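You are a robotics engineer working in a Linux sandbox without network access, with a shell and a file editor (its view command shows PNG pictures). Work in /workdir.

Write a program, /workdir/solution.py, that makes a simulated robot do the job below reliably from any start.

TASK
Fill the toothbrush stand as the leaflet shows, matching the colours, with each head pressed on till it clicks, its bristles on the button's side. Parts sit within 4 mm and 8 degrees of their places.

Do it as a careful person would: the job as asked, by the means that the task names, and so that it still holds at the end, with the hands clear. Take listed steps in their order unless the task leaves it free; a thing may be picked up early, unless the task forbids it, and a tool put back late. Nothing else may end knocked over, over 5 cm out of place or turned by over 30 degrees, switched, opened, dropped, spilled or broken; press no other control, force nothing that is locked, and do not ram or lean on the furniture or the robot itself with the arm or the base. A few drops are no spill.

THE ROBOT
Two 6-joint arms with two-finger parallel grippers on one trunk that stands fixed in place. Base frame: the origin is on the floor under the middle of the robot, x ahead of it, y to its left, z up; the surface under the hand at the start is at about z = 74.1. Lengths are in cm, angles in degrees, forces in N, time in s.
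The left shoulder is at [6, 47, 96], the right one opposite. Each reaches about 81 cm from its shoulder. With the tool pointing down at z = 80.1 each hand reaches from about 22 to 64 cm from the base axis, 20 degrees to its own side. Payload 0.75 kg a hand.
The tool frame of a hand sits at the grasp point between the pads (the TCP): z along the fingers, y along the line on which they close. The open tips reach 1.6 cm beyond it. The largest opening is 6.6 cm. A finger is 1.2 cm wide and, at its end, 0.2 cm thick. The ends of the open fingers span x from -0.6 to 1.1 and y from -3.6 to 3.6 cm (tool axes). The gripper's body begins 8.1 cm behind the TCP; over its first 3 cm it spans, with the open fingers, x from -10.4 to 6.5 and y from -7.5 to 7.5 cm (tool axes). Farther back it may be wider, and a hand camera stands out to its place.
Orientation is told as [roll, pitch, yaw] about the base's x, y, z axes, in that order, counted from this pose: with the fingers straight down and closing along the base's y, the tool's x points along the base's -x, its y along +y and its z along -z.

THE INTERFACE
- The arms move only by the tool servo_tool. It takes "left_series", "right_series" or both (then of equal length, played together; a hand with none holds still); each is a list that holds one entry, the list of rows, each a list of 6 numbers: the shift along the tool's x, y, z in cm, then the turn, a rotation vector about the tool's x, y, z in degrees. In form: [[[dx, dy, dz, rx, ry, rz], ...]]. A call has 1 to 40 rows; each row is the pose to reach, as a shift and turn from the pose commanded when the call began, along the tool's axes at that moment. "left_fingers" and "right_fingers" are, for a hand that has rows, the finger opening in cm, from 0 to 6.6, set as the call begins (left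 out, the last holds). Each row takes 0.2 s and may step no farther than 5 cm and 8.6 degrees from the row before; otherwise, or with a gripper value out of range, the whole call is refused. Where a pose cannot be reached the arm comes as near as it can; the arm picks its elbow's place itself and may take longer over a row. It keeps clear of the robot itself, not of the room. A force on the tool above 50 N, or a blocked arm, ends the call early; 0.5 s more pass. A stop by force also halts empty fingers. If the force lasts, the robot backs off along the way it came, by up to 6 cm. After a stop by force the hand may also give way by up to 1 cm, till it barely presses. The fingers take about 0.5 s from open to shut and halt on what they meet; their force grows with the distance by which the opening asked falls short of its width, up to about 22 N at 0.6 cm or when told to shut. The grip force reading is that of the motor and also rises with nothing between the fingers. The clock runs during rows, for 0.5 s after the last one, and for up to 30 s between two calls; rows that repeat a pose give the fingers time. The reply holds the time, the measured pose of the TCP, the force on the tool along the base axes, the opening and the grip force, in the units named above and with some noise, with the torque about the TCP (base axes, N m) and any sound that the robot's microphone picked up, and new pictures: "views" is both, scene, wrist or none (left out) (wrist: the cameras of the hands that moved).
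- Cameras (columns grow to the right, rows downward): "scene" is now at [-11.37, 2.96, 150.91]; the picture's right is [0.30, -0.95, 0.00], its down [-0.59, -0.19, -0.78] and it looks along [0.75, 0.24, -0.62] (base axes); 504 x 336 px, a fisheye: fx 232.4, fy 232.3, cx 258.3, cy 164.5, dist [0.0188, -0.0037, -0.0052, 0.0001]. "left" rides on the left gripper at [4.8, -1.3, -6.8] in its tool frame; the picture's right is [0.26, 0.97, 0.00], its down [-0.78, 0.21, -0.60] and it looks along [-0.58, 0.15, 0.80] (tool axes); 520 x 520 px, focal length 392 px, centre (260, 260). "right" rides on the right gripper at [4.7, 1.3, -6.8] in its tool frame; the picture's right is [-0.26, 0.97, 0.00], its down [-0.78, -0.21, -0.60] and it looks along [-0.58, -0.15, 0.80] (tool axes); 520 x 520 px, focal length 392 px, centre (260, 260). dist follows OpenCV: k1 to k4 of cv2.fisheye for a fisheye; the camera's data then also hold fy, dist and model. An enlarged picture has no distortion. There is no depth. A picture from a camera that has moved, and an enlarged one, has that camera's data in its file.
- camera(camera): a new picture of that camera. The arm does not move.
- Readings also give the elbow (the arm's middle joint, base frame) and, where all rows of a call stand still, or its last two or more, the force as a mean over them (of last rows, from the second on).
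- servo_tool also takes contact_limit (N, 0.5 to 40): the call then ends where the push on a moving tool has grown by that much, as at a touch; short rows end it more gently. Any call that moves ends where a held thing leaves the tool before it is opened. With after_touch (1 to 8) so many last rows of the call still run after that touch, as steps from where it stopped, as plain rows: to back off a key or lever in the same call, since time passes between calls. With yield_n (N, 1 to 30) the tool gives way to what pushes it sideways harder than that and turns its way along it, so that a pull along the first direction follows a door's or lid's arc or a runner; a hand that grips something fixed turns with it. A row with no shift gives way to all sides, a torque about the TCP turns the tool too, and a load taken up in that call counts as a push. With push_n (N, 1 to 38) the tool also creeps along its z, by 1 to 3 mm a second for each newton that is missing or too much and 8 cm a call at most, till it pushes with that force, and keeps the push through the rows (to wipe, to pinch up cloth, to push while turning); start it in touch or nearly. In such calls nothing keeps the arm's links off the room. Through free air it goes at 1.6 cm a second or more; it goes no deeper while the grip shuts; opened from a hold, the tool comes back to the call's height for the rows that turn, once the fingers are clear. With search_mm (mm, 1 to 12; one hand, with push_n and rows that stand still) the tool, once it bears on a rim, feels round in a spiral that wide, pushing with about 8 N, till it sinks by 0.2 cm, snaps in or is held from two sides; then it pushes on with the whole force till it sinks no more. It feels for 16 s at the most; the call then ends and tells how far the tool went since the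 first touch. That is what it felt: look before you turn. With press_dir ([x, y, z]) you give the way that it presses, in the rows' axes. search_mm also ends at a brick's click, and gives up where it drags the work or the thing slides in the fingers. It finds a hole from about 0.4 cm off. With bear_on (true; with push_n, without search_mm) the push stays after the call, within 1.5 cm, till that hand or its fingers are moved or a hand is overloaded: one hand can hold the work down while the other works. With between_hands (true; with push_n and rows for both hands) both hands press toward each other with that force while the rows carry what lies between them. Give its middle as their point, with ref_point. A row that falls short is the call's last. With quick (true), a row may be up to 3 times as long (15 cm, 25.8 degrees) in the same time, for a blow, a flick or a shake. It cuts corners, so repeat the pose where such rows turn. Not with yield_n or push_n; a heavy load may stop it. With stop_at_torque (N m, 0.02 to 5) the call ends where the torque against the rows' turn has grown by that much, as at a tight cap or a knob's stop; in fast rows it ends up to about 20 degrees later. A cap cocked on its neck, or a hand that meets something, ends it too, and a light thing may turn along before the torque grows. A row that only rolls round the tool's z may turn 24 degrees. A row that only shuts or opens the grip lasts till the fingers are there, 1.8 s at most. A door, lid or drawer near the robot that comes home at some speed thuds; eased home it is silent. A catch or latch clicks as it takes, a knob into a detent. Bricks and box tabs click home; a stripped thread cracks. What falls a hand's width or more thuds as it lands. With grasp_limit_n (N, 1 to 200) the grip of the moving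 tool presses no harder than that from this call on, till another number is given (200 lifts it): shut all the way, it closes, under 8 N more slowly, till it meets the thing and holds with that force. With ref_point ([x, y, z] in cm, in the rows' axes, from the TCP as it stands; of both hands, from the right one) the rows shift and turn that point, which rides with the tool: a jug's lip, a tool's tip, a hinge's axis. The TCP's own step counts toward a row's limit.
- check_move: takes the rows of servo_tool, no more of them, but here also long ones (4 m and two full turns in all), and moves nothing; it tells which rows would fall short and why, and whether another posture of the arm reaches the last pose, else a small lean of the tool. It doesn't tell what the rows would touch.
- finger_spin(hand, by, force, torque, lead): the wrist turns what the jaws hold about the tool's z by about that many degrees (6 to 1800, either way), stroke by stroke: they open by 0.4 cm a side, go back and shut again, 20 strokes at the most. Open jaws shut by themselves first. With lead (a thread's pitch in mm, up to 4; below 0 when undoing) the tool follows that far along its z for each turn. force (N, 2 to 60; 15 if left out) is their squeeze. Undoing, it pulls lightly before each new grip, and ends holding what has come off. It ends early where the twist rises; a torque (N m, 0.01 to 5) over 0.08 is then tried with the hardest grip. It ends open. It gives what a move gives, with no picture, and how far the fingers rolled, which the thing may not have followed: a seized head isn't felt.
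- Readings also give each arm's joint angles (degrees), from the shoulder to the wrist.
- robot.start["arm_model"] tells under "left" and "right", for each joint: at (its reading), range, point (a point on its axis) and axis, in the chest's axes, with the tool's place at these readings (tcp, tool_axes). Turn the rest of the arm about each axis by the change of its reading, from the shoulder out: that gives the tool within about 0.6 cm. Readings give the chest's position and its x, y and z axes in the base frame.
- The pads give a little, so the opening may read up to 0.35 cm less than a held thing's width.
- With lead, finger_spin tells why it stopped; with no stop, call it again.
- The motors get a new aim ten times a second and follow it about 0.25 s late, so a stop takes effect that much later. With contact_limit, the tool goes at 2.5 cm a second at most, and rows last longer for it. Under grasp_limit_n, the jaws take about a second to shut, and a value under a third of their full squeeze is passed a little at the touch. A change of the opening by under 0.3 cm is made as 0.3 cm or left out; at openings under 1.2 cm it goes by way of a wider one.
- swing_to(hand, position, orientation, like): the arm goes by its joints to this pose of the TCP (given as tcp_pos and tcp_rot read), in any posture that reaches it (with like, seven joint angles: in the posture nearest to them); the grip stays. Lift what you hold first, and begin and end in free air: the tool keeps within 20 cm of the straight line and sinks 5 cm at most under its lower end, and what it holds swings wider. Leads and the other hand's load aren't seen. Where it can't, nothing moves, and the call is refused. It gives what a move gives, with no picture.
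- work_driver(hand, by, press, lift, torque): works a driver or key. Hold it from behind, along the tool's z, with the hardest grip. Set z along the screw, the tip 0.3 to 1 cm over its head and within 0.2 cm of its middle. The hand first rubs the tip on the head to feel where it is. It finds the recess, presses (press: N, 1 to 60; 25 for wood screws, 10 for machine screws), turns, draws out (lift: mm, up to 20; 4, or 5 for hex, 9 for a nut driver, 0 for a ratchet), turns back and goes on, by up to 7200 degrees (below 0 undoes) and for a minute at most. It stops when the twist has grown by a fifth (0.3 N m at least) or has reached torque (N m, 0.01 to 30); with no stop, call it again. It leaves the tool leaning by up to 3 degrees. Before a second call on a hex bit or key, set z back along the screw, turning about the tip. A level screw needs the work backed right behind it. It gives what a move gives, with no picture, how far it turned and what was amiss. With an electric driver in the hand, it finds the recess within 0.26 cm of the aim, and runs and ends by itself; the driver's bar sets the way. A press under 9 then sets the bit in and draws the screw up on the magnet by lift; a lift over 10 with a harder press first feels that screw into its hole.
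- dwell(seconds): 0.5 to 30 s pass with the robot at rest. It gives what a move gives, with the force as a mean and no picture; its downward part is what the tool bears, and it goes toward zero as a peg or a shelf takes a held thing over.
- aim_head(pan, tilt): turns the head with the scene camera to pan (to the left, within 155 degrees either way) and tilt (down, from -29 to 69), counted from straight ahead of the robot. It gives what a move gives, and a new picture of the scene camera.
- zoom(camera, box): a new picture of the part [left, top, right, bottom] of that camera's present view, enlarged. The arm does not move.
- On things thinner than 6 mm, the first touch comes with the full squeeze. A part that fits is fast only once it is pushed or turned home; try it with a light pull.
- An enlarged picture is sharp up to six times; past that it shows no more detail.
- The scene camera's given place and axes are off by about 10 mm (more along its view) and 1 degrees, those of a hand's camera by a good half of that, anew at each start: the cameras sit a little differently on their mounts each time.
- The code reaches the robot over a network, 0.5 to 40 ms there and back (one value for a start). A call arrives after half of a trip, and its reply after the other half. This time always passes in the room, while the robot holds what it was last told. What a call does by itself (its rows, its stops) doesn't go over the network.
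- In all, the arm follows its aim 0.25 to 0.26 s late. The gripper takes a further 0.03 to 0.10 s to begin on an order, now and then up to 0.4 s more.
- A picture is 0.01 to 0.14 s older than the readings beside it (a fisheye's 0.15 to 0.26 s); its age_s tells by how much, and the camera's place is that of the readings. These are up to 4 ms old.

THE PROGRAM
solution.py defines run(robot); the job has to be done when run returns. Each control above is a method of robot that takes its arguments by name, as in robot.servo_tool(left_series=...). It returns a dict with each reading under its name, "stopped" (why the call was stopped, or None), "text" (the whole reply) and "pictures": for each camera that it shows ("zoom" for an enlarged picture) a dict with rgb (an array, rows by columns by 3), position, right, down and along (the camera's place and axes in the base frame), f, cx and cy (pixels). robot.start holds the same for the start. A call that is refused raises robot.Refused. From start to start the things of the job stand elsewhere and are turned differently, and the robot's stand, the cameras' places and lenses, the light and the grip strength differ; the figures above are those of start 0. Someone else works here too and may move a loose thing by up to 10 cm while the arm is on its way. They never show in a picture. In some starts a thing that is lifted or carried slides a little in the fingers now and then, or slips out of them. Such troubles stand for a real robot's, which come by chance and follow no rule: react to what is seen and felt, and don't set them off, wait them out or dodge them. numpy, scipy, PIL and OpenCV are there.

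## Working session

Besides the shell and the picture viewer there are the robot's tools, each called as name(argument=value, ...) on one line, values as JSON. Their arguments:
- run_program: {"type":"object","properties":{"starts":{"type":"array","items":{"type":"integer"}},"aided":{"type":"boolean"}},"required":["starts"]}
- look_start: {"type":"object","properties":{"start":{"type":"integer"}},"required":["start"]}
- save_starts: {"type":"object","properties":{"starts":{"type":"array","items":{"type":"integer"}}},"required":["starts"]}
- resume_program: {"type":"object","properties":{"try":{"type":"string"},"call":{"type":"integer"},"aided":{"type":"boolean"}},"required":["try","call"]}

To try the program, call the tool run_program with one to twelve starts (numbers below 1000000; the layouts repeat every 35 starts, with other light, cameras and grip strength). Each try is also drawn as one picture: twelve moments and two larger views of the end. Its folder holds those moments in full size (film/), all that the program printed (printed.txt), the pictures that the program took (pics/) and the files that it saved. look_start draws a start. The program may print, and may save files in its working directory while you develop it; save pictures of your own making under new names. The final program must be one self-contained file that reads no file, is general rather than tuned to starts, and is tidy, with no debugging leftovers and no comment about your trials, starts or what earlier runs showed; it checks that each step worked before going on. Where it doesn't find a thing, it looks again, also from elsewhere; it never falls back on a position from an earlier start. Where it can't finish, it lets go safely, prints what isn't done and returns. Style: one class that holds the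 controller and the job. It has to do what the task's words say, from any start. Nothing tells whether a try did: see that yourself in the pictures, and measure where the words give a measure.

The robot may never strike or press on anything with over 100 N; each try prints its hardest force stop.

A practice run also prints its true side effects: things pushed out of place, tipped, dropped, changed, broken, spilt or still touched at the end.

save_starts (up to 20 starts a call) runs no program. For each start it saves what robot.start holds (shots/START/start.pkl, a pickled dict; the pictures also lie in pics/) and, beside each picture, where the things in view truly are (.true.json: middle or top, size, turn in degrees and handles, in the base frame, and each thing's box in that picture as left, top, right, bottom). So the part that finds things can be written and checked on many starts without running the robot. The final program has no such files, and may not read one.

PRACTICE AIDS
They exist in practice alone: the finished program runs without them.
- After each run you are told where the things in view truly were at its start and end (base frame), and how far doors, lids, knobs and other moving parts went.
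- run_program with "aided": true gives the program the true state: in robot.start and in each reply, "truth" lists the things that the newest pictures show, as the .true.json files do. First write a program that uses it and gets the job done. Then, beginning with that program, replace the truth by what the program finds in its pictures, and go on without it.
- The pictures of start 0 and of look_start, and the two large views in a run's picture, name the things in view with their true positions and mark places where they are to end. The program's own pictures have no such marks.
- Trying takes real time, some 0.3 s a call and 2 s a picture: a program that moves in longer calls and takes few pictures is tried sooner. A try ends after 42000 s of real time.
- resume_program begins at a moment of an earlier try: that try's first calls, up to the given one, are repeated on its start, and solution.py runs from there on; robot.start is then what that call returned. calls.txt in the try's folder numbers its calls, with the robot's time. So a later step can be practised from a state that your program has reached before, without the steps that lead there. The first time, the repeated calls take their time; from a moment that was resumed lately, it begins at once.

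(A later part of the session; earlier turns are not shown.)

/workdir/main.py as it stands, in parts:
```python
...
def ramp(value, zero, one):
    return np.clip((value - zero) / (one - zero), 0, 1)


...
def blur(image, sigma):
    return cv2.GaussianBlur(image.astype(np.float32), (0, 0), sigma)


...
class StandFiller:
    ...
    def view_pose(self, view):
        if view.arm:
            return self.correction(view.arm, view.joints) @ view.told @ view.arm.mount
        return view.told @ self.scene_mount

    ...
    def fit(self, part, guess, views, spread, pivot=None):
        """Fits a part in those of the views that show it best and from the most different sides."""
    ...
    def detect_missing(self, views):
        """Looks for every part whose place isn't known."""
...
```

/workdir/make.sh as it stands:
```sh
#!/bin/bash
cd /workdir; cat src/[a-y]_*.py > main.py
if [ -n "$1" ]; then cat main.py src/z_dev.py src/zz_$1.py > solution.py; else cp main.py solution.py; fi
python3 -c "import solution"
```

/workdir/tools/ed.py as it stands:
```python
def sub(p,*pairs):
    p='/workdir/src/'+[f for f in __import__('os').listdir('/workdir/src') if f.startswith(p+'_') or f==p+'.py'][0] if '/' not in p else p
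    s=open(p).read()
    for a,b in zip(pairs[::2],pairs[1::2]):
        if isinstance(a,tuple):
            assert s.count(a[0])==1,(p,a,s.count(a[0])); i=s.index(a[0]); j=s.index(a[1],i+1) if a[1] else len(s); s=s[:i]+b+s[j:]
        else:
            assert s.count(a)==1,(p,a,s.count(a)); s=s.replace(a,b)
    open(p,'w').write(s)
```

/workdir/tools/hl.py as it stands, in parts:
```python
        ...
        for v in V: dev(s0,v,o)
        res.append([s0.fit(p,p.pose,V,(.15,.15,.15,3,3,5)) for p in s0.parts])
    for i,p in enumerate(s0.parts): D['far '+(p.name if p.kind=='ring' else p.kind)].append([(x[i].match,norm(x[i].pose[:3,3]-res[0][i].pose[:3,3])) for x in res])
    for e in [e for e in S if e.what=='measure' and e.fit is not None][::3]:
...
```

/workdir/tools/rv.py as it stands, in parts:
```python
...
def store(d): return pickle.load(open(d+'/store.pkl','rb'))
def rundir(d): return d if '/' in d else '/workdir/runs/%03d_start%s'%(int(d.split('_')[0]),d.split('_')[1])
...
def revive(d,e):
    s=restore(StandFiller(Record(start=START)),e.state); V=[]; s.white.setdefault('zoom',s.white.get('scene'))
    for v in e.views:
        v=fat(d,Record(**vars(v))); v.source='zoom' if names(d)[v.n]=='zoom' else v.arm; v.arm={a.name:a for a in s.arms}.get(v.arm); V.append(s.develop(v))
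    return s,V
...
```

```bash
cd /workdir; cat src/i_*.py src/z_dev.py src/zz_full.py; sed -n 78,147p src/b_*.py; sed -n 1,32p src/c_*.py
```

```text
    # ------------------------------------------------------------------------ the job

    def get_ready(self):
        """Calibrates, and finds the furniture and the parts."""
        views = self.calibrate(self.find_stand())
        self.find_furniture(views[0], views[1:])
        self.list_parts(views)
        views += [self.photo(arm) for arm in self.arms]
        self.search(views + self.survey(views, self.table_spots(), 3))
        self.pegs = [s for part in self.parts if part.kind == 'head' and part.pose is not None for s in placed(PEG, part.pose)]
        self.unknown = []

    def table_spots(self):
        return grid(np.arange(20, 76, 4), np.arange(-48, 49, 4), [self.stand[Z, 3] + 1])

    def search(self, views):
        """Looks for the parts whose place isn't known, in these views and then from elsewhere."""
        self.detect_missing(views)
        for _ in range(2):
            if any(part.pose is None for part in self.parts):
                views = views + self.survey(views, self.table_spots(), 2)
                self.detect_missing(views)

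    def review(self):
        """Checks that the loose parts are still where they were, and finds those that aren't."""
        views = [self.panorama()] + [self.photo(arm) for arm in self.arms]
        for part in self.parts:
            if part.pose is not None and not part.done:
                fit = self.fit(part, part.pose, views, (.1, .1, .1, 1, 1, 2))
                if fit.seen > 0.6 and fit.match < 0.19:
                    part.pose = None
        if any(part.pose is None for part in self.parts):
            self.search(views + self.survey(views, self.table_spots(), 2))

    def open_seats(self, kinds):
        """The kinds and holes of a step that are still to be filled; inner holes come first."""
        holes = {'floss': [5], 'timer': [6], 'mug': [7], 'tube': [4]}
        return [(kind, hole) for kind in kinds for hole in holes.get(kind, (1, 2, 0, 3)) if not self.seated(hole, kind)]

    def candidates(self, kinds):
        """The parts of a step that have been found and not given up, each with every open seat that it may take."""
        return [(part, self.seat(kind, hole)) for kind, hole in self.open_seats(kinds) for part in self.parts
                if part.kind == kind and part.hole in (None, hole) and part.pose is not None and not part.done and part.failures < 8]

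    def next_move(self, kinds):
        """The easiest move toward filling one of a step's seats, or None."""
        best = Record(cost=np.inf)
        for part, seat in self.candidates(kinds):
            if best.cost > 1.5:
                best = min(best, self.plan(part, seat), key=lambda move: move.cost)
        return best if np.isfinite(best.cost) else None

    def set_aside(self, part, seat):
        """A move that takes away the loose part which most hinders a part on the way to its seat."""
        points = np.array([self.middle(part), seat.pose[:3, 3]])

        def distance(other):
            return norm(points - self.middle(other), axis=1).min()

        near = [p for p in self.parts if p is not part and p.pose is not None and not p.done and distance(p) < 20]
        if np.isfinite(self.cost_if(part, seat, [(p, None) for p in near])):
            for other in sorted(near, key=lambda p: min(self.cost_if(part, seat, [(p, None)]), 20) + distance(p) / 10):
                move = self.plan(other, away_from=np.vstack([points, self.middle(other)]))
                if np.isfinite(move.cost):
                    return move
        return Record(cost=np.inf)

    def make_way(self, kinds):
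        """A move that makes room for a step which can't go on, or None."""
        for part, seat in self.candidates(kinds):
            for means in [self.set_aside] if self.stands(part) else [self.plan_roll, self.set_aside]:
                move = means(part, seat)
                if np.isfinite(move.cost):
                    part.failures += 1
                    return move
        return None

    def carry(self, move):
        """Makes one move; whatever comes of it, the hand ends empty and parked."""
        arm, part = move.arm, move.part
        try:
            if move.roll is None:
                self.pick(arm, part, move.grip)
                self.put(arm, self.destination(arm, move.places))
            else:
                self.roll(move)
            self.park(arm)
        except RuntimeError as trouble:
            print(f'Trying again: {trouble}.')
            part.failures += 1
            self.recover(arm)
        self.review()

    def recover(self, arm):
        """Draws the hand back after a mishap, stands on the mat what it still holds, and parks it."""
        for attempt in range(5):
            try:
                self.call('dwell', seconds=0.5)
                if arm.load and not self.holds(arm):
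                    part, arm.load = arm.load, None
                    part.pose = None
                    self.open_fingers(arm, self.opening_for(part))
                self.draw_back(arm)
                self.rise(arm)
                if arm.load:
                    self.put(arm, self.destination(arm, self.free_spots(arm.load)), by_sight=attempt == 0)
                return self.park(arm)
            except RuntimeError as trouble:
                print(f'Trying again: {trouble}.')
        raise RuntimeError(f'the {arm.name} hand does not get clear')

    def fill(self):
        """Goes through the leaflet's steps in their order."""
        for kinds in STEPS:
            looks = moves = 0
            while self.open_seats(kinds):
                move = self.next_move(kinds) or (self.make_way(kinds) if looks else None)
                if move and moves < 24:
                    moves += 1
                    self.carry(move)
                elif not move and looks < 3:
                    looks += 1
                    self.search_anew(kinds)
                else:
                    raise RuntimeError('no way is left to go on')

    def search_anew(self, kinds):
        """Forgets the places of the loose parts of these kinds and looks for them from all sides."""
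        views = [self.panorama()]
        views += self.survey(views, self.table_spots(), 4)
        for part in self.parts:
            if part.kind in kinds and not part.done:
                part.pose, part.searches = None, part.searches + 1
        self.search(views)

    def let_go(self, arm):
        """Lets what a hand holds straight down till it touches, and opens the fingers."""
        height = apply(self.tool(arm) @ arm.hold, arm.load.shape.corners)[:, Z].min() - self.table_top
        with suppress(RuntimeError):
            self.drive(arm, self.joints_for(arm, shift(0, 0, -np.linspace(0, height, 40)) @ self.aim(arm)), contact_limit=10)
        with suppress(RuntimeError):
            self.release(arm)
            self.park(arm)

    def work(self):
        try:
            self.get_ready()
            self.fill()
        except RuntimeError as trouble:
            self.faults.append(str(trouble))
            for arm in self.arms:
                if arm.load:
                    self.let_go(arm)
        self.faults += [f'the {part.name} is not in its place' for part in self.parts if not part.done]
        print(f"Not done: {'; '.join(self.faults)}." if self.faults else 'The stand is filled.')


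def run(robot):
    StandFiller(robot).work()


import pickle, time, traceback, os
np.set_printoptions(precision=2, suppress=True, linewidth=200)
class Dev(StandFiller):
    def __init__(s, robot):
        if robot.start['time_s']>0: robot.start['pictures']={k:dict(right=(1,0,0),down=(0,1,0),along=(0,0,1),position=(0,0,0)) for k in('left','right','scene')}
        super().__init__(robot); s.log = []; s.store = []; s.t0=time.time(); s.out=open('dev.txt','w'); s.tr=[]
        s.rec('start', {}, robot.start)
    def say(s,*a): print('#%d %.0fs'%(len(s.log)-1,s.readings['time_s']),*a,file=s.out,flush=True)
    def rec(s, name, kw, r):
        d = {k: v for k, v in r.items() if k != 'pictures'}
        d['pictures'] = {k: {a: b for a, b in v.items() if a != 'rgb'} for k, v in r.get('pictures', {}).items()}
        s.log.append((name, kw, d, time.time()))
        if name not in ('zoom','camera'): s.tr=[]
        s.tr+=r.get('truth') or []
    def call(s, control, **kw):
        if time.time()-s.t0>6000 or len(s.log)>4500: raise KeyboardInterrupt('CAP')
        r = super().call(control, **kw); s.rec(control, kw, r)
        extra = [t for t in r['text'].split('\n') if not t.startswith(('time_s', 'left_', 'right_', 'chest', 'head ', 'stops so far', 'left joints', 'right joints'))]
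        if extra and control not in ('zoom', 'camera','aim_head'): s.say(control, extra)
        return r
    def photo(s, arm=None, box=None):
        v = super().photo(arm, box); v.n = len(s.log) - 1; return v
    def panorama(s):
        v = super().panorama(); v.file = 'pano%d.jpg' % v.n; cv2.imwrite(v.file, v.rgb[..., ::-1],[1,97,cv2.IMWRITE_JPEG_SAMPLING_FACTOR,cv2.IMWRITE_JPEG_SAMPLING_FACTOR_444]); return v
    def slim(s, v):
        if not hasattr(v,'slim'): v.slim=Record(**{k: (x.name if k == 'arm' and x else x) for k, x in vars(v).items() if k in ('f','centre','pose','told','joints','robot','arm','n','file','sight')})
        return v.slim
    def save(s): pickle.dump(s.log, open('log.pkl', 'wb')); pickle.dump(s.store, open('store.pkl', 'wb'))
    def state(s):
        d={k:v for k,v in vars(s).items() if k not in ('robot','log','store','t0','out','tr','cur','fits','arms','parts','readings')}
        d['arms']=[{k:(next(i for i,p in enumerate(s.parts) if p is v) if k=='load' and v else v) for k,v in vars(a).items()} for a in s.arms]
        d['parts']=[{k:v for k,v in vars(p).items() if k!='shape'} for p in s.parts]; d['readings']={k:v for k,v in s.readings.items() if k not in('pictures','truth')}
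        return d
    def keep(s,what,views=(),**more): s.store.append(Record(what=what,n=len(s.log)-1,state=s.state(),views=[s.slim(v) for v in views],truth=list(s.tr),**more))
    def index(s,part): return next(i for i,p in enumerate(s.parts) if p is part)
    def fmt(s,P): return '%s tilt %.1f yaw %.0f'%(P[:3,3],angle_between(P[:3,2],UP),np.degrees(np.arctan2(P[1,0],P[0,0])))
    def fit(s,*a):
        f=super().fit(*a); s.fits=getattr(s,'fits',[])[-9:]+[f]; return f
    def measure(s,part,views,*a):
        s.keep('measure',views,part=s.index(part),args=a); P=part.pose; s.fits=[]; ok=super().measure(part,views,*a)
        f=next((f for f in s.fits if f.pose is part.pose),None) or max(s.fits,key=lambda f:f.quality); s.store[-1].fit=f if ok else None
        s.say('  measure',part.name,len(views),'d' if ok else 'NONE',untwist(inv(P)@f.pose),'e%.2f c%.2f s%.1f'%(f.edges,f.colours,f.seen))
        return ok
    def tell_ends(s,part,views):
        r=super().tell_ends(part,views)
        if part.ends_sure and not s.stands(part): s.say('  ends',part.name,r,'%.2f'%part.ends_sure)
        return r
    def tell_front(s,part,views,*a):
        P=part.pose; r=super().tell_front(part,views,*a)
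        if r and not a: s.say('  FRONT',part.name,untwist(inv(P)@part.pose))
        return r
    def detect_missing(s,views):
        s.keep('detect',views); m=[p for p in s.parts if p.pose is None]; super().detect_missing(views)
        s.say('detect',len(views),'views:','; '.join('%s %s'%(p.name,'MISSING' if p.pose is None else s.fmt(p.pose)+' DONE'*p.done if len(m)<9 else '') for p in m if len(m)<9 or p.pose is None))
    def carry(s,m):
        s.keep('carry'); s.cur=m.part; s.say('CARRY' if m.roll is None else 'CARRY ROLL',m.part.name,m.arm.name,'cost %.1f'%m.cost,'grip h%.1f tilt %.0f'%(m.grip[2,3],angle_between(-m.grip[:3,2],UP)),'from',s.fmt(m.part.pose)); super().carry(m)
    def recover(s,arm): s.say('TROUBLE',traceback.format_exc().split('\n')[-2]); super().recover(arm)
    def glide(s,arm,*stops,**kw):
        r=super().glide(arm,*stops,**kw); who=traceback.extract_stack()[-2].name
        if who=='lift': s.say('    lift',s.tool(arm)[:3,3]-s.p0,r[arm.name+'_force'])
        if who in('hover','lower','press'):
            P=s.tool(arm)@arm.hold; s.say('   ',who,P[:3,3]-s.place.pose[:3,3],untwist(inv(s.place.pose)@P)[3:].round(1),r[arm.name+'_force'])
        return r
    def creep(s,arm,goal,*a,**k):
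        r=super().creep(arm,goal,*a,**k); s.say('    creep',untwist(inv(goal)@s.tool(arm)),r[arm.name+'_force']); return r
    def shut_fingers(s,arm,f):
        super().shut_fingers(arm,f); s.p0=s.tool(arm)[:3,3]; s.say('  width %.2f'%(s.width(arm)/s.size),f,s.readings[arm.name+'_gripper_force'])
    def put(s,arm,place,**k): s.place=place; s.keep('put'); s.say(' put',place.hole,s.fmt(place.pose)); super().put(arm,place,**k)
    def check_place(s,part):
        place=part.place
        try: super().check_place(part)
        finally:
            if place.hole is not None: s.say(' SITS',part.name,part.done,None if part.pose is None else untwist(inv(place.pose)@part.pose))

def restore(s,d):
    vars(s).update({k:v for k,v in d.items() if k not in('arms','parts','readings')}); s.readings=dict(d['readings']); shapes={}
    for p in d['parts']:
        if (p['kind'],p['tint']) not in shapes: shapes[p['kind'],p['tint']]=make_shape(p['kind'],p['tint'],s.size)
    s.parts=[Record(**{'searches':0,**p},shape=shapes[p['kind'],p['tint']]) for p in d['parts']]
    for a,b in zip(s.arms,d['arms']):
        vars(a).update(b); a.load=None if a.load is None else s.parts[a.load]
    return s

def run(robot):
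    d = Job(robot)
    try: d.work()
    except BaseException: d.say(traceback.format_exc()); print(traceback.format_exc()[-300:])
    finally: d.keep('end'); d.say('cpu %.0f real %.0f'%(time.process_time(),time.time()-d.t0)); d.save()

class Job(Dev):
    def resume(s,d,what,n):
        r0=dict(s.readings); restore(s,[e for e in pickle.load(open('/workdir/runs/%s/store.pkl'%d,'rb')) if e.what==what and e.n==n][0].state); s.readings.update(r0)
    def work(s):
        super().work(); s.say('END',s.faults)
    """What the program knows of a part: its edges and surface to see it, solids and balls to keep it clear."""
    edges, faces, solids, corners = [], [], [], []
    for pose, sections in BODIES[kind]:
        sections = [(z, r, tint if colour == 'tint' else colour) for z, r, colour in sections]
        rings, more_edges, more_faces = turned_body(squash @ pose, sections, size)
        heights = [z for z, _, _ in sections]
        cuts = [heights.index(z) + 1 for z in SPLIT_HEIGHTS.get(kind, ()) if z in heights]
        solids += [solid(*piece[:, ::2]) for piece in np.split(rings, cuts)]
        edges, faces, corners = edges + more_edges, faces + more_faces, corners + list(rings[:, ::2])
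    edges = joined(edges, 'at', 'along', 'across', 'normal', 'next_normal', 'colour', 'next_colour')
    edges.convex = ((edges.next_normal - edges.normal) * edges.across).sum(1) > 0
    crease = edges.convex & (angle_between(edges.normal, edges.next_normal) > 60) & np.isin(edges.colour, ('white', 'bristle'))
    edges.seam = crease | (edges.colour != edges.next_colour)
    faces, corners = joined(faces, 'at', 'normal', 'area', 'colour'), np.vstack(corners)
    height, radii = corners[:, Z].max(), norm(faces.at[:, :2], axis=1)
    balls = [(*apply(turn(Z, angle), [radii[np.abs(faces.at[:, Z] - max(z, 0)) < 1].max() - 0.3, 0, z]), 0.3)
             for z in np.r_[-1.5, np.linspace(0.3, height - 0.3, int(height / 2) + 2)] for angle in range(0, 360, 45)]
    return Record(kind=kind, height=height, radius=radii.max(), edges=edges, faces=faces, corners=corners,
                  solids=solids, balls=np.array(balls))


def lowered(shape, poses):
    """The poses, shifted up or down till the part touches the level z = 0."""
    return shift(0, 0, -apply(poses, shape.corners)[..., Z].min(-1)) @ poses


def ways_to_rest(shape):
    """The poses in which a part stands or lies on the level z = 0, in all headings."""
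    headings = turn(Z, np.arange(0, 360, 15))
    standing = {'head': headings[::2], 'tube': headings[:12:2]}.get(shape.kind, headings[:1])
    lean = {'tube': 97, 'mug': 87, 'head': 92}.get(shape.kind, 90)
    lying = [headings @ turn(Y, lean) @ turn(Z, roll) for roll in ((-60, 60) if shape.kind == 'head' else (0,))]
    poses = np.concatenate([standing, lying[0][:12:2]] if shape.kind == 'ring' else [standing, *lying])
    return lowered(shape, poses)


# The turn after which a kind that isn't round looks the same again.
KEYED = {'tube': 180, 'handle': 360, 'head': 360}
# How each kind is gripped: the opening to come with, the least and greatest width between the pads and, best
# first, the styles of grip: the fingertips' height on the part and the place (x, z) on the pads that meets its axis.
GRIPS = {'tube': (5.0, (1.5, 3.8), [(2.8, 0.1, 0.5), (2.5, 0.4, 0.9)]),
         'floss': (5.0, (3.2, 3.9), [(2.5, 0.4, 0.8), (2.9, 0.4, 0.9)]),
         'timer': (4.2, (2.2, 3.1), [(3.4, 0.1, 0.4), (4.2, 0.4, 0.9), (5.9, 0.2, 0.7)]),
         'mug': (7.2, (4.4, 5.7), [(4.2, 0.1, 0.3), (5.5, 0.2, 0.7)]),
         'handle': (4.2, (2.4, 3.1), [(5.2, 0.1, 0.4), (8.0, 0.1, 0.4), (5.2, 0.4, 0.9)]),
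         'ring': (2.9, (1.3, 2.0), [(0.13, 0.5, 1.5)]),
         'head': (2.8, (0.7, 1.7), [(1.1, 0.1, 0.6), (2.1, 0.2, 0.8), (2.0, 0.5, 1.4)]),
         'cover': (4.3, (2.3, 3.1), [(4.0, 0.1, 0.4), (4.3, 0.4, 0.9), (7.4, 0.3, 0.8), (1.1, 0.3, 0.9)])}
# Up to what height a kind may be taken between the very tips where nothing else reaches it.
TIP_GRIPS = {'tube': 5.0, 'floss': 3.3, 'timer': 6.6, 'mug': 6.1, 'handle': 9.0, 'head': 3.3, 'cover': 8.2}
# The squeeze, in N, for kinds that give in a full grip.
SQUEEZE = {'tube': 10, 'ring': 12}
HEADINGS = np.arange(0, 360, 15.0)
# How far over a place a part moves straight up or down, and how far over it it is lined up.
LIFT, HOVER = 3.0, 0.5
# What a plan is charged for setting a part down on the way.
REGRIP = 3.0
LOOSE = Record(depth=0.0, hole=None)
PEG = [solid(grid((-0.3, 0.3), (-0.3, 0.3), (0, 1)))]
# How far a part is likely to be, and how far it may be, from where it is taken to be: along and about three axes.
PLAY = {'loose': ((0.2, 0.2, 0.2, 2.5, 2.5, 5), (0.6, 0.6, 0.6, 10, 10, 10)),
        'held': ((0.2, 0.004, 0.2, 0.5, 2.5, 3), (0.6, 0.012, 0.6, 2, 10, 10)),
        'seated': ((0.07, 0.07, 0.04, 0.3, 0.3, 2), (0.6, 0.6, 0.3, 3, 3, 10))}
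# Ways in which a part may have slid in the fingers: how far along its axis, and by what angle about the pads.
SLIDES = np.vstack([grid((1, 2, 3, 4), [0]), grid((0, 1.5, 3), (-20, 20)), grid([0], (-60, -40, 40, 60))])
STEPS = (('floss', 'timer', 'mug', 'tube'), ('handle',), ('ring',), ('head',), ('cover',))
# For what goes onto a handle: the height of its seat there, and of the top that it has to pass.
SEATS = {'ring': (11.95, 14.8), 'head': (12.98, 14.8), 'cover': (10.6, 19.8)}
# The stretch of table (least and greatest x and y) that is searched, and the width of its cells.
AREA, CELL = np.array([[15.0, -58.0], [83.0, 58.0]]), 0.4


# ---------------------------------------------------------------------------- pictures

def camera_pose(picture):
    axes = np.array([picture['right'], picture['down'], picture['along']]).T
    return twist(np.r_[picture['position'], Rotation.from_matrix(axes).as_rotvec(degrees=True)])


def project(view, points, pose=None):
    pose = view.pose if pose is None else pose
    seen = (points - pose[:3, 3]) @ pose[:3, :3]
    return seen[..., :2] / np.maximum(seen[..., 2:], 0.01) * view.f + view.centre


def rays(view, pixels):
    flat = (np.asarray(pixels, float) - view.centre) / view.f
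    return flat @ view.pose[:3, :2].T + view.pose[:3, 2]


def at_height(view, pixels, height):
    ray = rays(view, pixels)
    return view.pose[:3, 3] + ray * (height - view.pose[Z, 3]) / np.minimum(ray[..., 2:], -0.01)


def in_frame(view, pixels, border):
    return ((pixels > border) & (pixels < np.array(view.rgb.shape[1::-1]) - 1 - border)).all(-1)


def sample(image, pixels):
    """The image's values at pixel places given as an array of at least two dimensions."""
    places = pixels.reshape(-1, pixels.shape[-2], 2).astype(np.float32)
```

```bash
cd /workdir; export OMP_NUM_THREADS=1 OPENBLAS_NUM_THREADS=1; cat tools/ev.py; cat /tmp/p29.py
```

```text
import sys; sys.path.insert(0,'/workdir/tools')
from rv import *
def yaw(P): return np.degrees(np.arctan2(P[1,0],P[0,0]))
def events(runs,kind,first=True):
    """measure events; tag: rest (untouched), held, set (after put)"""
    for d in runs:
        touched=set()
        for e in store(d):
            if e.what!='measure': continue
            p=e.state['parts'][e.part]; held=any(a['load']==e.part for a in e.state['arms'])
            if held: touched.add(e.part)
            e.tag='held' if held else 'set' if e.part in touched else 'rest'; e.d=d; e.id='%s/%d'%(d.split('start')[-1],e.n)
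            if p['kind']==kind or kind is None: yield e
def R(n): return sorted(glob.glob('/workdir/runs/%03d_start*'%n),key=lambda s:int(s.split('start')[-1]))
import sys; sys.path.insert(0,'/workdir/tools')
from ev import *
ims=[]
for r in ('26_29','28_134'):
  d=rundir(r); S=store(d); c=[e for e in S if e.what=='carry'][0]; s0,_=revive(d,c); P=[p for p in s0.parts if p.name=='pink ring'][0].pose
  for k,e in enumerate([e for e in S if e.what=='detect'][:4]):
    s,V=revive(d,e); s=s0 if k==0 else s; p=[p for p in s.parts if p.name=='pink ring'][0]
    f=s.fit(p,P,V,(.15,.15,.15,3,3,5)); print(r,e.n,'e%.2f c%.2f s%.2f q%.2f'%(f.edges,f.colours,f.seen,f.quality),f.found,f.pose[:3,3])
    if k==1:
      for v in [v for v in V if in_frame(v,project(v,P[None,:3,3]),5).all()][:6]:
        f=s.fit(p,P,[v],(.15,.15,.15,3,3,5))
        c=sample(v.colours,project(v,apply(f.pose,s.size*turn(Z,HEADINGS)[:,:3,0]*.72+UP*.9))[None])[0]; m=np.median(c,0); R_,g,b=m
        ims.append(crop(v,apply(P,grid((-2,2),(-2,2),(-1,2))),260,1.0,[],'e%.2f c%.2f h%.0f s%.2f'%(f.edges,f.colours,np.degrees(np.arctan2(.866*(g-b),R_-(g+b)/2)),np.hypot(.866*(g-b),R_-(g+b)/2)/(m.max()+8))))
sheet(ims+[ims[0]*0]*(-len(ims)%6),6)
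```

```bash
cd /workdir; export OMP_NUM_THREADS=1 OPENBLAS_NUM_THREADS=1; python3 - <<'E'
import re
s=open('tools/hl.py').read()
s=s.replace("    res=[]\n","    res=[]; PP=[p for p in s0.parts if p.pose is not None]\n").replace("for p in s0.parts])","for p in PP])").replace("enumerate(s0.parts)","enumerate(PP)")
open('tools/hl.py','w').write(s)
E
time python3 tools/hl.py 26_29 28_134 28_60 23_80
```

```text
    far blue ring   4 mean [0.54 0.54 0.54 0.54] min [0.46 0.46 0.46 0.46] moved [0. 0. 0.]
        far cover  16 mean [0.48 0.49 0.49 0.49] min [0.39 0.41 0.41 0.41] moved [0.03 0.06 0.05]
        far floss   4 mean [0.51 0.5  0.49 0.5 ] min [0.32 0.32 0.31 0.32] moved [0.02 0.04 0.03]
   far green ring   4 mean [0.53 0.54 0.54 0.54] min [0.45 0.45 0.47 0.47] moved [0.   0.02 0.02]
       far handle  16 mean [0.56 0.56 0.56 0.56] min [0.32 0.34 0.36 0.37] moved [0.03 0.04 0.04]
         far head  16 mean [0.44 0.44 0.44 0.44] min [0.38 0.39 0.38 0.38] moved [0.02 0.05 0.04]
          far mug   4 mean [0.47 0.47 0.47 0.47] min [0.35 0.35 0.34 0.34] moved [0.01 0.03 0.06]
    far pink ring   4 mean [0.35 0.37 0.4  0.42] min [0.31 0.32 0.34 0.39] moved [0.   0.01 0.01]
        far timer   4 mean [0.52 0.53 0.52 0.53] min [0.48 0.48 0.48 0.48] moved [0.   0.01 0.02]
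         far tube   4 mean [0.52 0.52 0.52 0.53] min [0.44 0.44 0.44 0.46] moved [0.02 0.03 0.03]
  far yellow ring   3 mean [0.5  0.51 0.52 0.53] min [0.35 0.35 0.35 0.36] moved [0.   0.01 0.01]
   near blue ring   8 mean [0.6  0.6  0.61 0.61] min [0.51 0.51 0.51 0.52] moved [0.01 0.01 0.01]
       near cover  19 mean [0.51 0.52 0.51 0.52] min [0.39 0.42 0.42 0.44] moved [0.02 0.02 0.03]
       near floss  10 mean [0.54 0.53 0.53 0.54] min [0.3 0.3 0.3 0.3] moved [0.01 0.03 0.02]
  near green ring   8 mean [0.59 0.59 0.58 0.58] min [0.5 0.5 0.5 0.5] moved [0.01 0.02 0.01]
      near handle  60 mean [0.58 0.59 0.59 0.59] min [0.47 0.48 0.49 0.49] moved [0.03 0.04 0.03]
        near head  16 mean [0.6  0.61 0.61 0.61] min [0.47 0.49 0.5  0.5 ] moved [0.01 0.01 0.01]
         near mug   8 mean [0.47 0.47 0.48 0.48] min [0.37 0.38 0.38 0.38] moved [0.04 0.05 0.03]
   near pink ring   7 mean [0.57 0.59 0.62 0.63] min [0.36 0.41 0.49 0.49] moved [0.01 0.02 0.02]
       near timer  15 mean [0.62 0.62 0.61 0.61] min [0.39 0.39 0.39 0.39] moved [0.01 0.01 0.01]
        near tube  11 mean [0.53 0.53 0.53 0.54] min [0.34 0.34 0.34 0.35] moved [0.01 0.02 0.02]
 near yellow ring   7 mean [0.54 0.55 0.57 0.57] min [0.48 0.48 0.48 0.48] moved [0.   0.01 0.01]
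real	1m39.911s
user	1m38.552s
sys	0m0.491s
```

```bash
cd /workdir; export OMP_NUM_THREADS=1 OPENBLAS_NUM_THREADS=1; python3 - <<'E'
import sys; sys.path.insert(0,'tools')
from ed import sub
sub('e',"""        view.pose = self.view_pose(view)
        view.colours = blur(view.rgb, 0.6) / self.white.get(view.source, 1)
        return view
""",'''        """Adds a view's calibrated pose and its white-balanced colours, in which a clipped channel stays the strongest."""
        raw = blur(view.rgb, 0.6)
        colours = raw / self.white.get(view.source, 1)
        view.colours = np.float32(colours + ramp(raw, 225, 255) * (1.12 * colours.max(2, keepdims=True) - colours))
        view.pose = self.view_pose(view)
        return view
''')
E
./make.sh full; cat tools/rv.py; for r in 026_start29 028_start134 028_start60 023_start80; do grep -m3 detect runs/$r/dev.txt | cut -c1-200; done
```

```text
"""rv.py rundir n [n ...]: the views of the measurements at those calls with the fitted outline"""
import sys; sys.path.insert(0,'/workdir/tools')
from data import *
exec(open('/workdir/src/z_dev.py').read())
START=pickle.load(open('/workdir/shots/0/start.pkl','rb'))
@functools.lru_cache(3)
def store(d): return pickle.load(open(d+'/store.pkl','rb'))
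def rundir(d): return d if '/' in d else '/workdir/runs/%03d_start%s'%(int(d.split('_')[0]),d.split('_')[1])
@functools.lru_cache(None)
def names(d): return [l[0] for l in pickle.load(open(d+'/log.pkl','rb'))]
def revive(d,e):
    s=restore(StandFiller(Record(start=START)),e.state); V=[]; s.white.setdefault('zoom',s.white.get('scene'))
    for v in e.views:
        v=fat(d,Record(**vars(v))); v.source='zoom' if names(d)[v.n]=='zoom' else v.arm; v.arm={a.name:a for a in s.arms}.get(v.arm); V.append(s.develop(v))
    return s,V
def pics(d,e,size=300,pad=1.5):
    s,V=revive(d,e); p=s.parts[e.part]; f=getattr(e,'fit',None); P=f.pose if f else p.pose; ims=[]
    for v in V:
        pts=[(outline(q.shape,P if q is p else q.pose,v,s.screens+s.part_solids([q])).pixels,(0,255,0) if q is p else (255,0,0)) for q in s.parts if q.pose is not None and norm(q.pose[:2,3]-P[:2,3])<2]
        if v.arm and norm(v.pose[:3,3]-P[:3,3])<22:
            im=cv2.resize(v.rgb,(size,size),interpolation=cv2.INTER_AREA); k=size/v.rgb.shape[0]
            for u,c in pts:
                for q in (u+.5)*k: im[int(q[1]),int(q[0])]=c
            im=im[::-1,::-1].copy()
        else: im=crop(v,apply(P,grid((-2,2),(-2,2),(-1,p.shape.height+1))),size,pad,pts,'%d %s %s'%(e.n,p.name,'' if f else 'NONE')); im=im[::-1,::-1] if v.arm else im
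        ims.append(im)
    return ims+[np.zeros((size,size,3),np.uint8)]*(-len(ims)%3)
if __name__=='__main__':
    ims=[]
    for a in sys.argv[1:]:
        if '_' in a: d=rundir(a)
        else: ims+=pics(d,[e for e in store(d) if e.n==int(a) and e.what=='measure'][0],260,1.15)
    sheet(ims,6)
#77 182s detect 31 views: 
#134 303s detect 7 views: pink ring MISSING
#144 332s detect 11 views: pink ring [37.35 -3.18 74.11] tilt 3.1 yaw 1
#78 177s detect 31 views: 
#135 303s detect 7 views: pink ring MISSING
#146 343s detect 11 views: pink ring [37.25 -3.48 74.21] tilt 11.7 yaw 0
#77 177s detect 31 views: 
#283 533s detect 9 views: timer [63.3   7.5  75.35] tilt 90.4 yaw 96
#836 1385s detect 9 views: pink ring [ 37.97 -41.95  74.98] tilt 1.3 yaw 1
#77 177s detect 31 views: yellow ring MISSING
#88 251s detect 35 views: yellow ring MISSING
#98 283s detect 39 views: yellow ring MISSING
```

```bash
cd /workdir; export OMP_NUM_THREADS=1 OPENBLAS_NUM_THREADS=1; python3 /tmp/p29.py; cat > /tmp/d80.py <<'E'
import sys; sys.path.insert(0,'/workdir/tools')
from ev import *
for r in sys.argv[1:]:
  d=rundir(r); S=store(d); e=[e for e in S if e.what=='detect'][0]
  s,V=revive(d,e); s.detect_missing(V)
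  print(r,[(p.name,None if p.pose is None else round(s.fit(p,p.pose,V,(.15,.15,.15,3,3,5)).quality,2)) for p in s.parts])
E
python3 /tmp/d80.py 23_80 26_29
```

```text
26_29 77 e0.52 c0.98 s5.82 q0.52 True [37.38 -3.46 74.4 ]
26_29 134 e0.43 c0.65 s5.00 q0.34 True [37.33 -3.46 74.38]
26_29 144 e0.50 c0.84 s6.00 q0.46 True [37.38 -3.48 74.34]
26_29 208 e0.50 c0.79 s4.00 q0.44 True [37.38 -3.47 74.33]
28_134 78 e0.48 c0.67 s4.89 q0.39 True [37.33 -3.43 74.46]
28_134 135 e0.50 c0.67 s3.00 q0.41 True [37.29 -3.42 74.46]
28_134 146 e0.47 c0.72 s4.00 q0.40 True [37.3  -3.42 74.46]
28_134 215 e0.48 c0.80 s5.00 q0.43 True [37.3  -3.42 74.44]
23_80 [('tube', np.float64(0.56)), ('floss', np.float64(0.43)), ('timer', np.float64(0.64)), ('mug', np.float64(0.37)), ('blue handle', np.float64(0.53)), ('pink handle', np.float64(0.58)), ('green handle', np.float64(0.6)), ('yellow handle', np.float64(0.62)), ('blue ring', np.float64(0.6)), ('pink ring', np.float64(0.47)), ('green ring', np.float64(0.62)), ('yellow ring', np.float64(0.33)), ('head', np.float64(0.46)), ('head', np.float64(0.43)), ('head', np.float64(0.44)), ('head', np.float64(0.39)), ('cover', np.float64(0.53)), ('cover', np.float64(0.56)), ('cover', np.float64(0.44)), ('cover', np.float64(0.46))]
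26_29 [('tube', np.float64(0.47)), ('floss', np.float64(0.56)), ('timer', np.float64(0.61)), ('mug', np.float64(0.5)), ('blue handle', np.float64(0.5)), ('pink handle', np.float64(0.43)), ('green handle', np.float64(0.54)), ('yellow handle', np.float64(0.55)), ('blue ring', np.float64(0.53)), ('pink ring', np.float64(0.51)), ('green ring', np.float64(0.5)), ('yellow ring', np.float64(0.6)), ('head', np.float64(0.51)), ('head', np.float64(0.47)), ('head', np.float64(0.4)), ('head', np.float64(0.39)), ('cover', np.float64(0.55)), ('cover', np.float64(0.46)), ('cover', np.float64(0.43)), ('cover', np.float64(0.47))]
```

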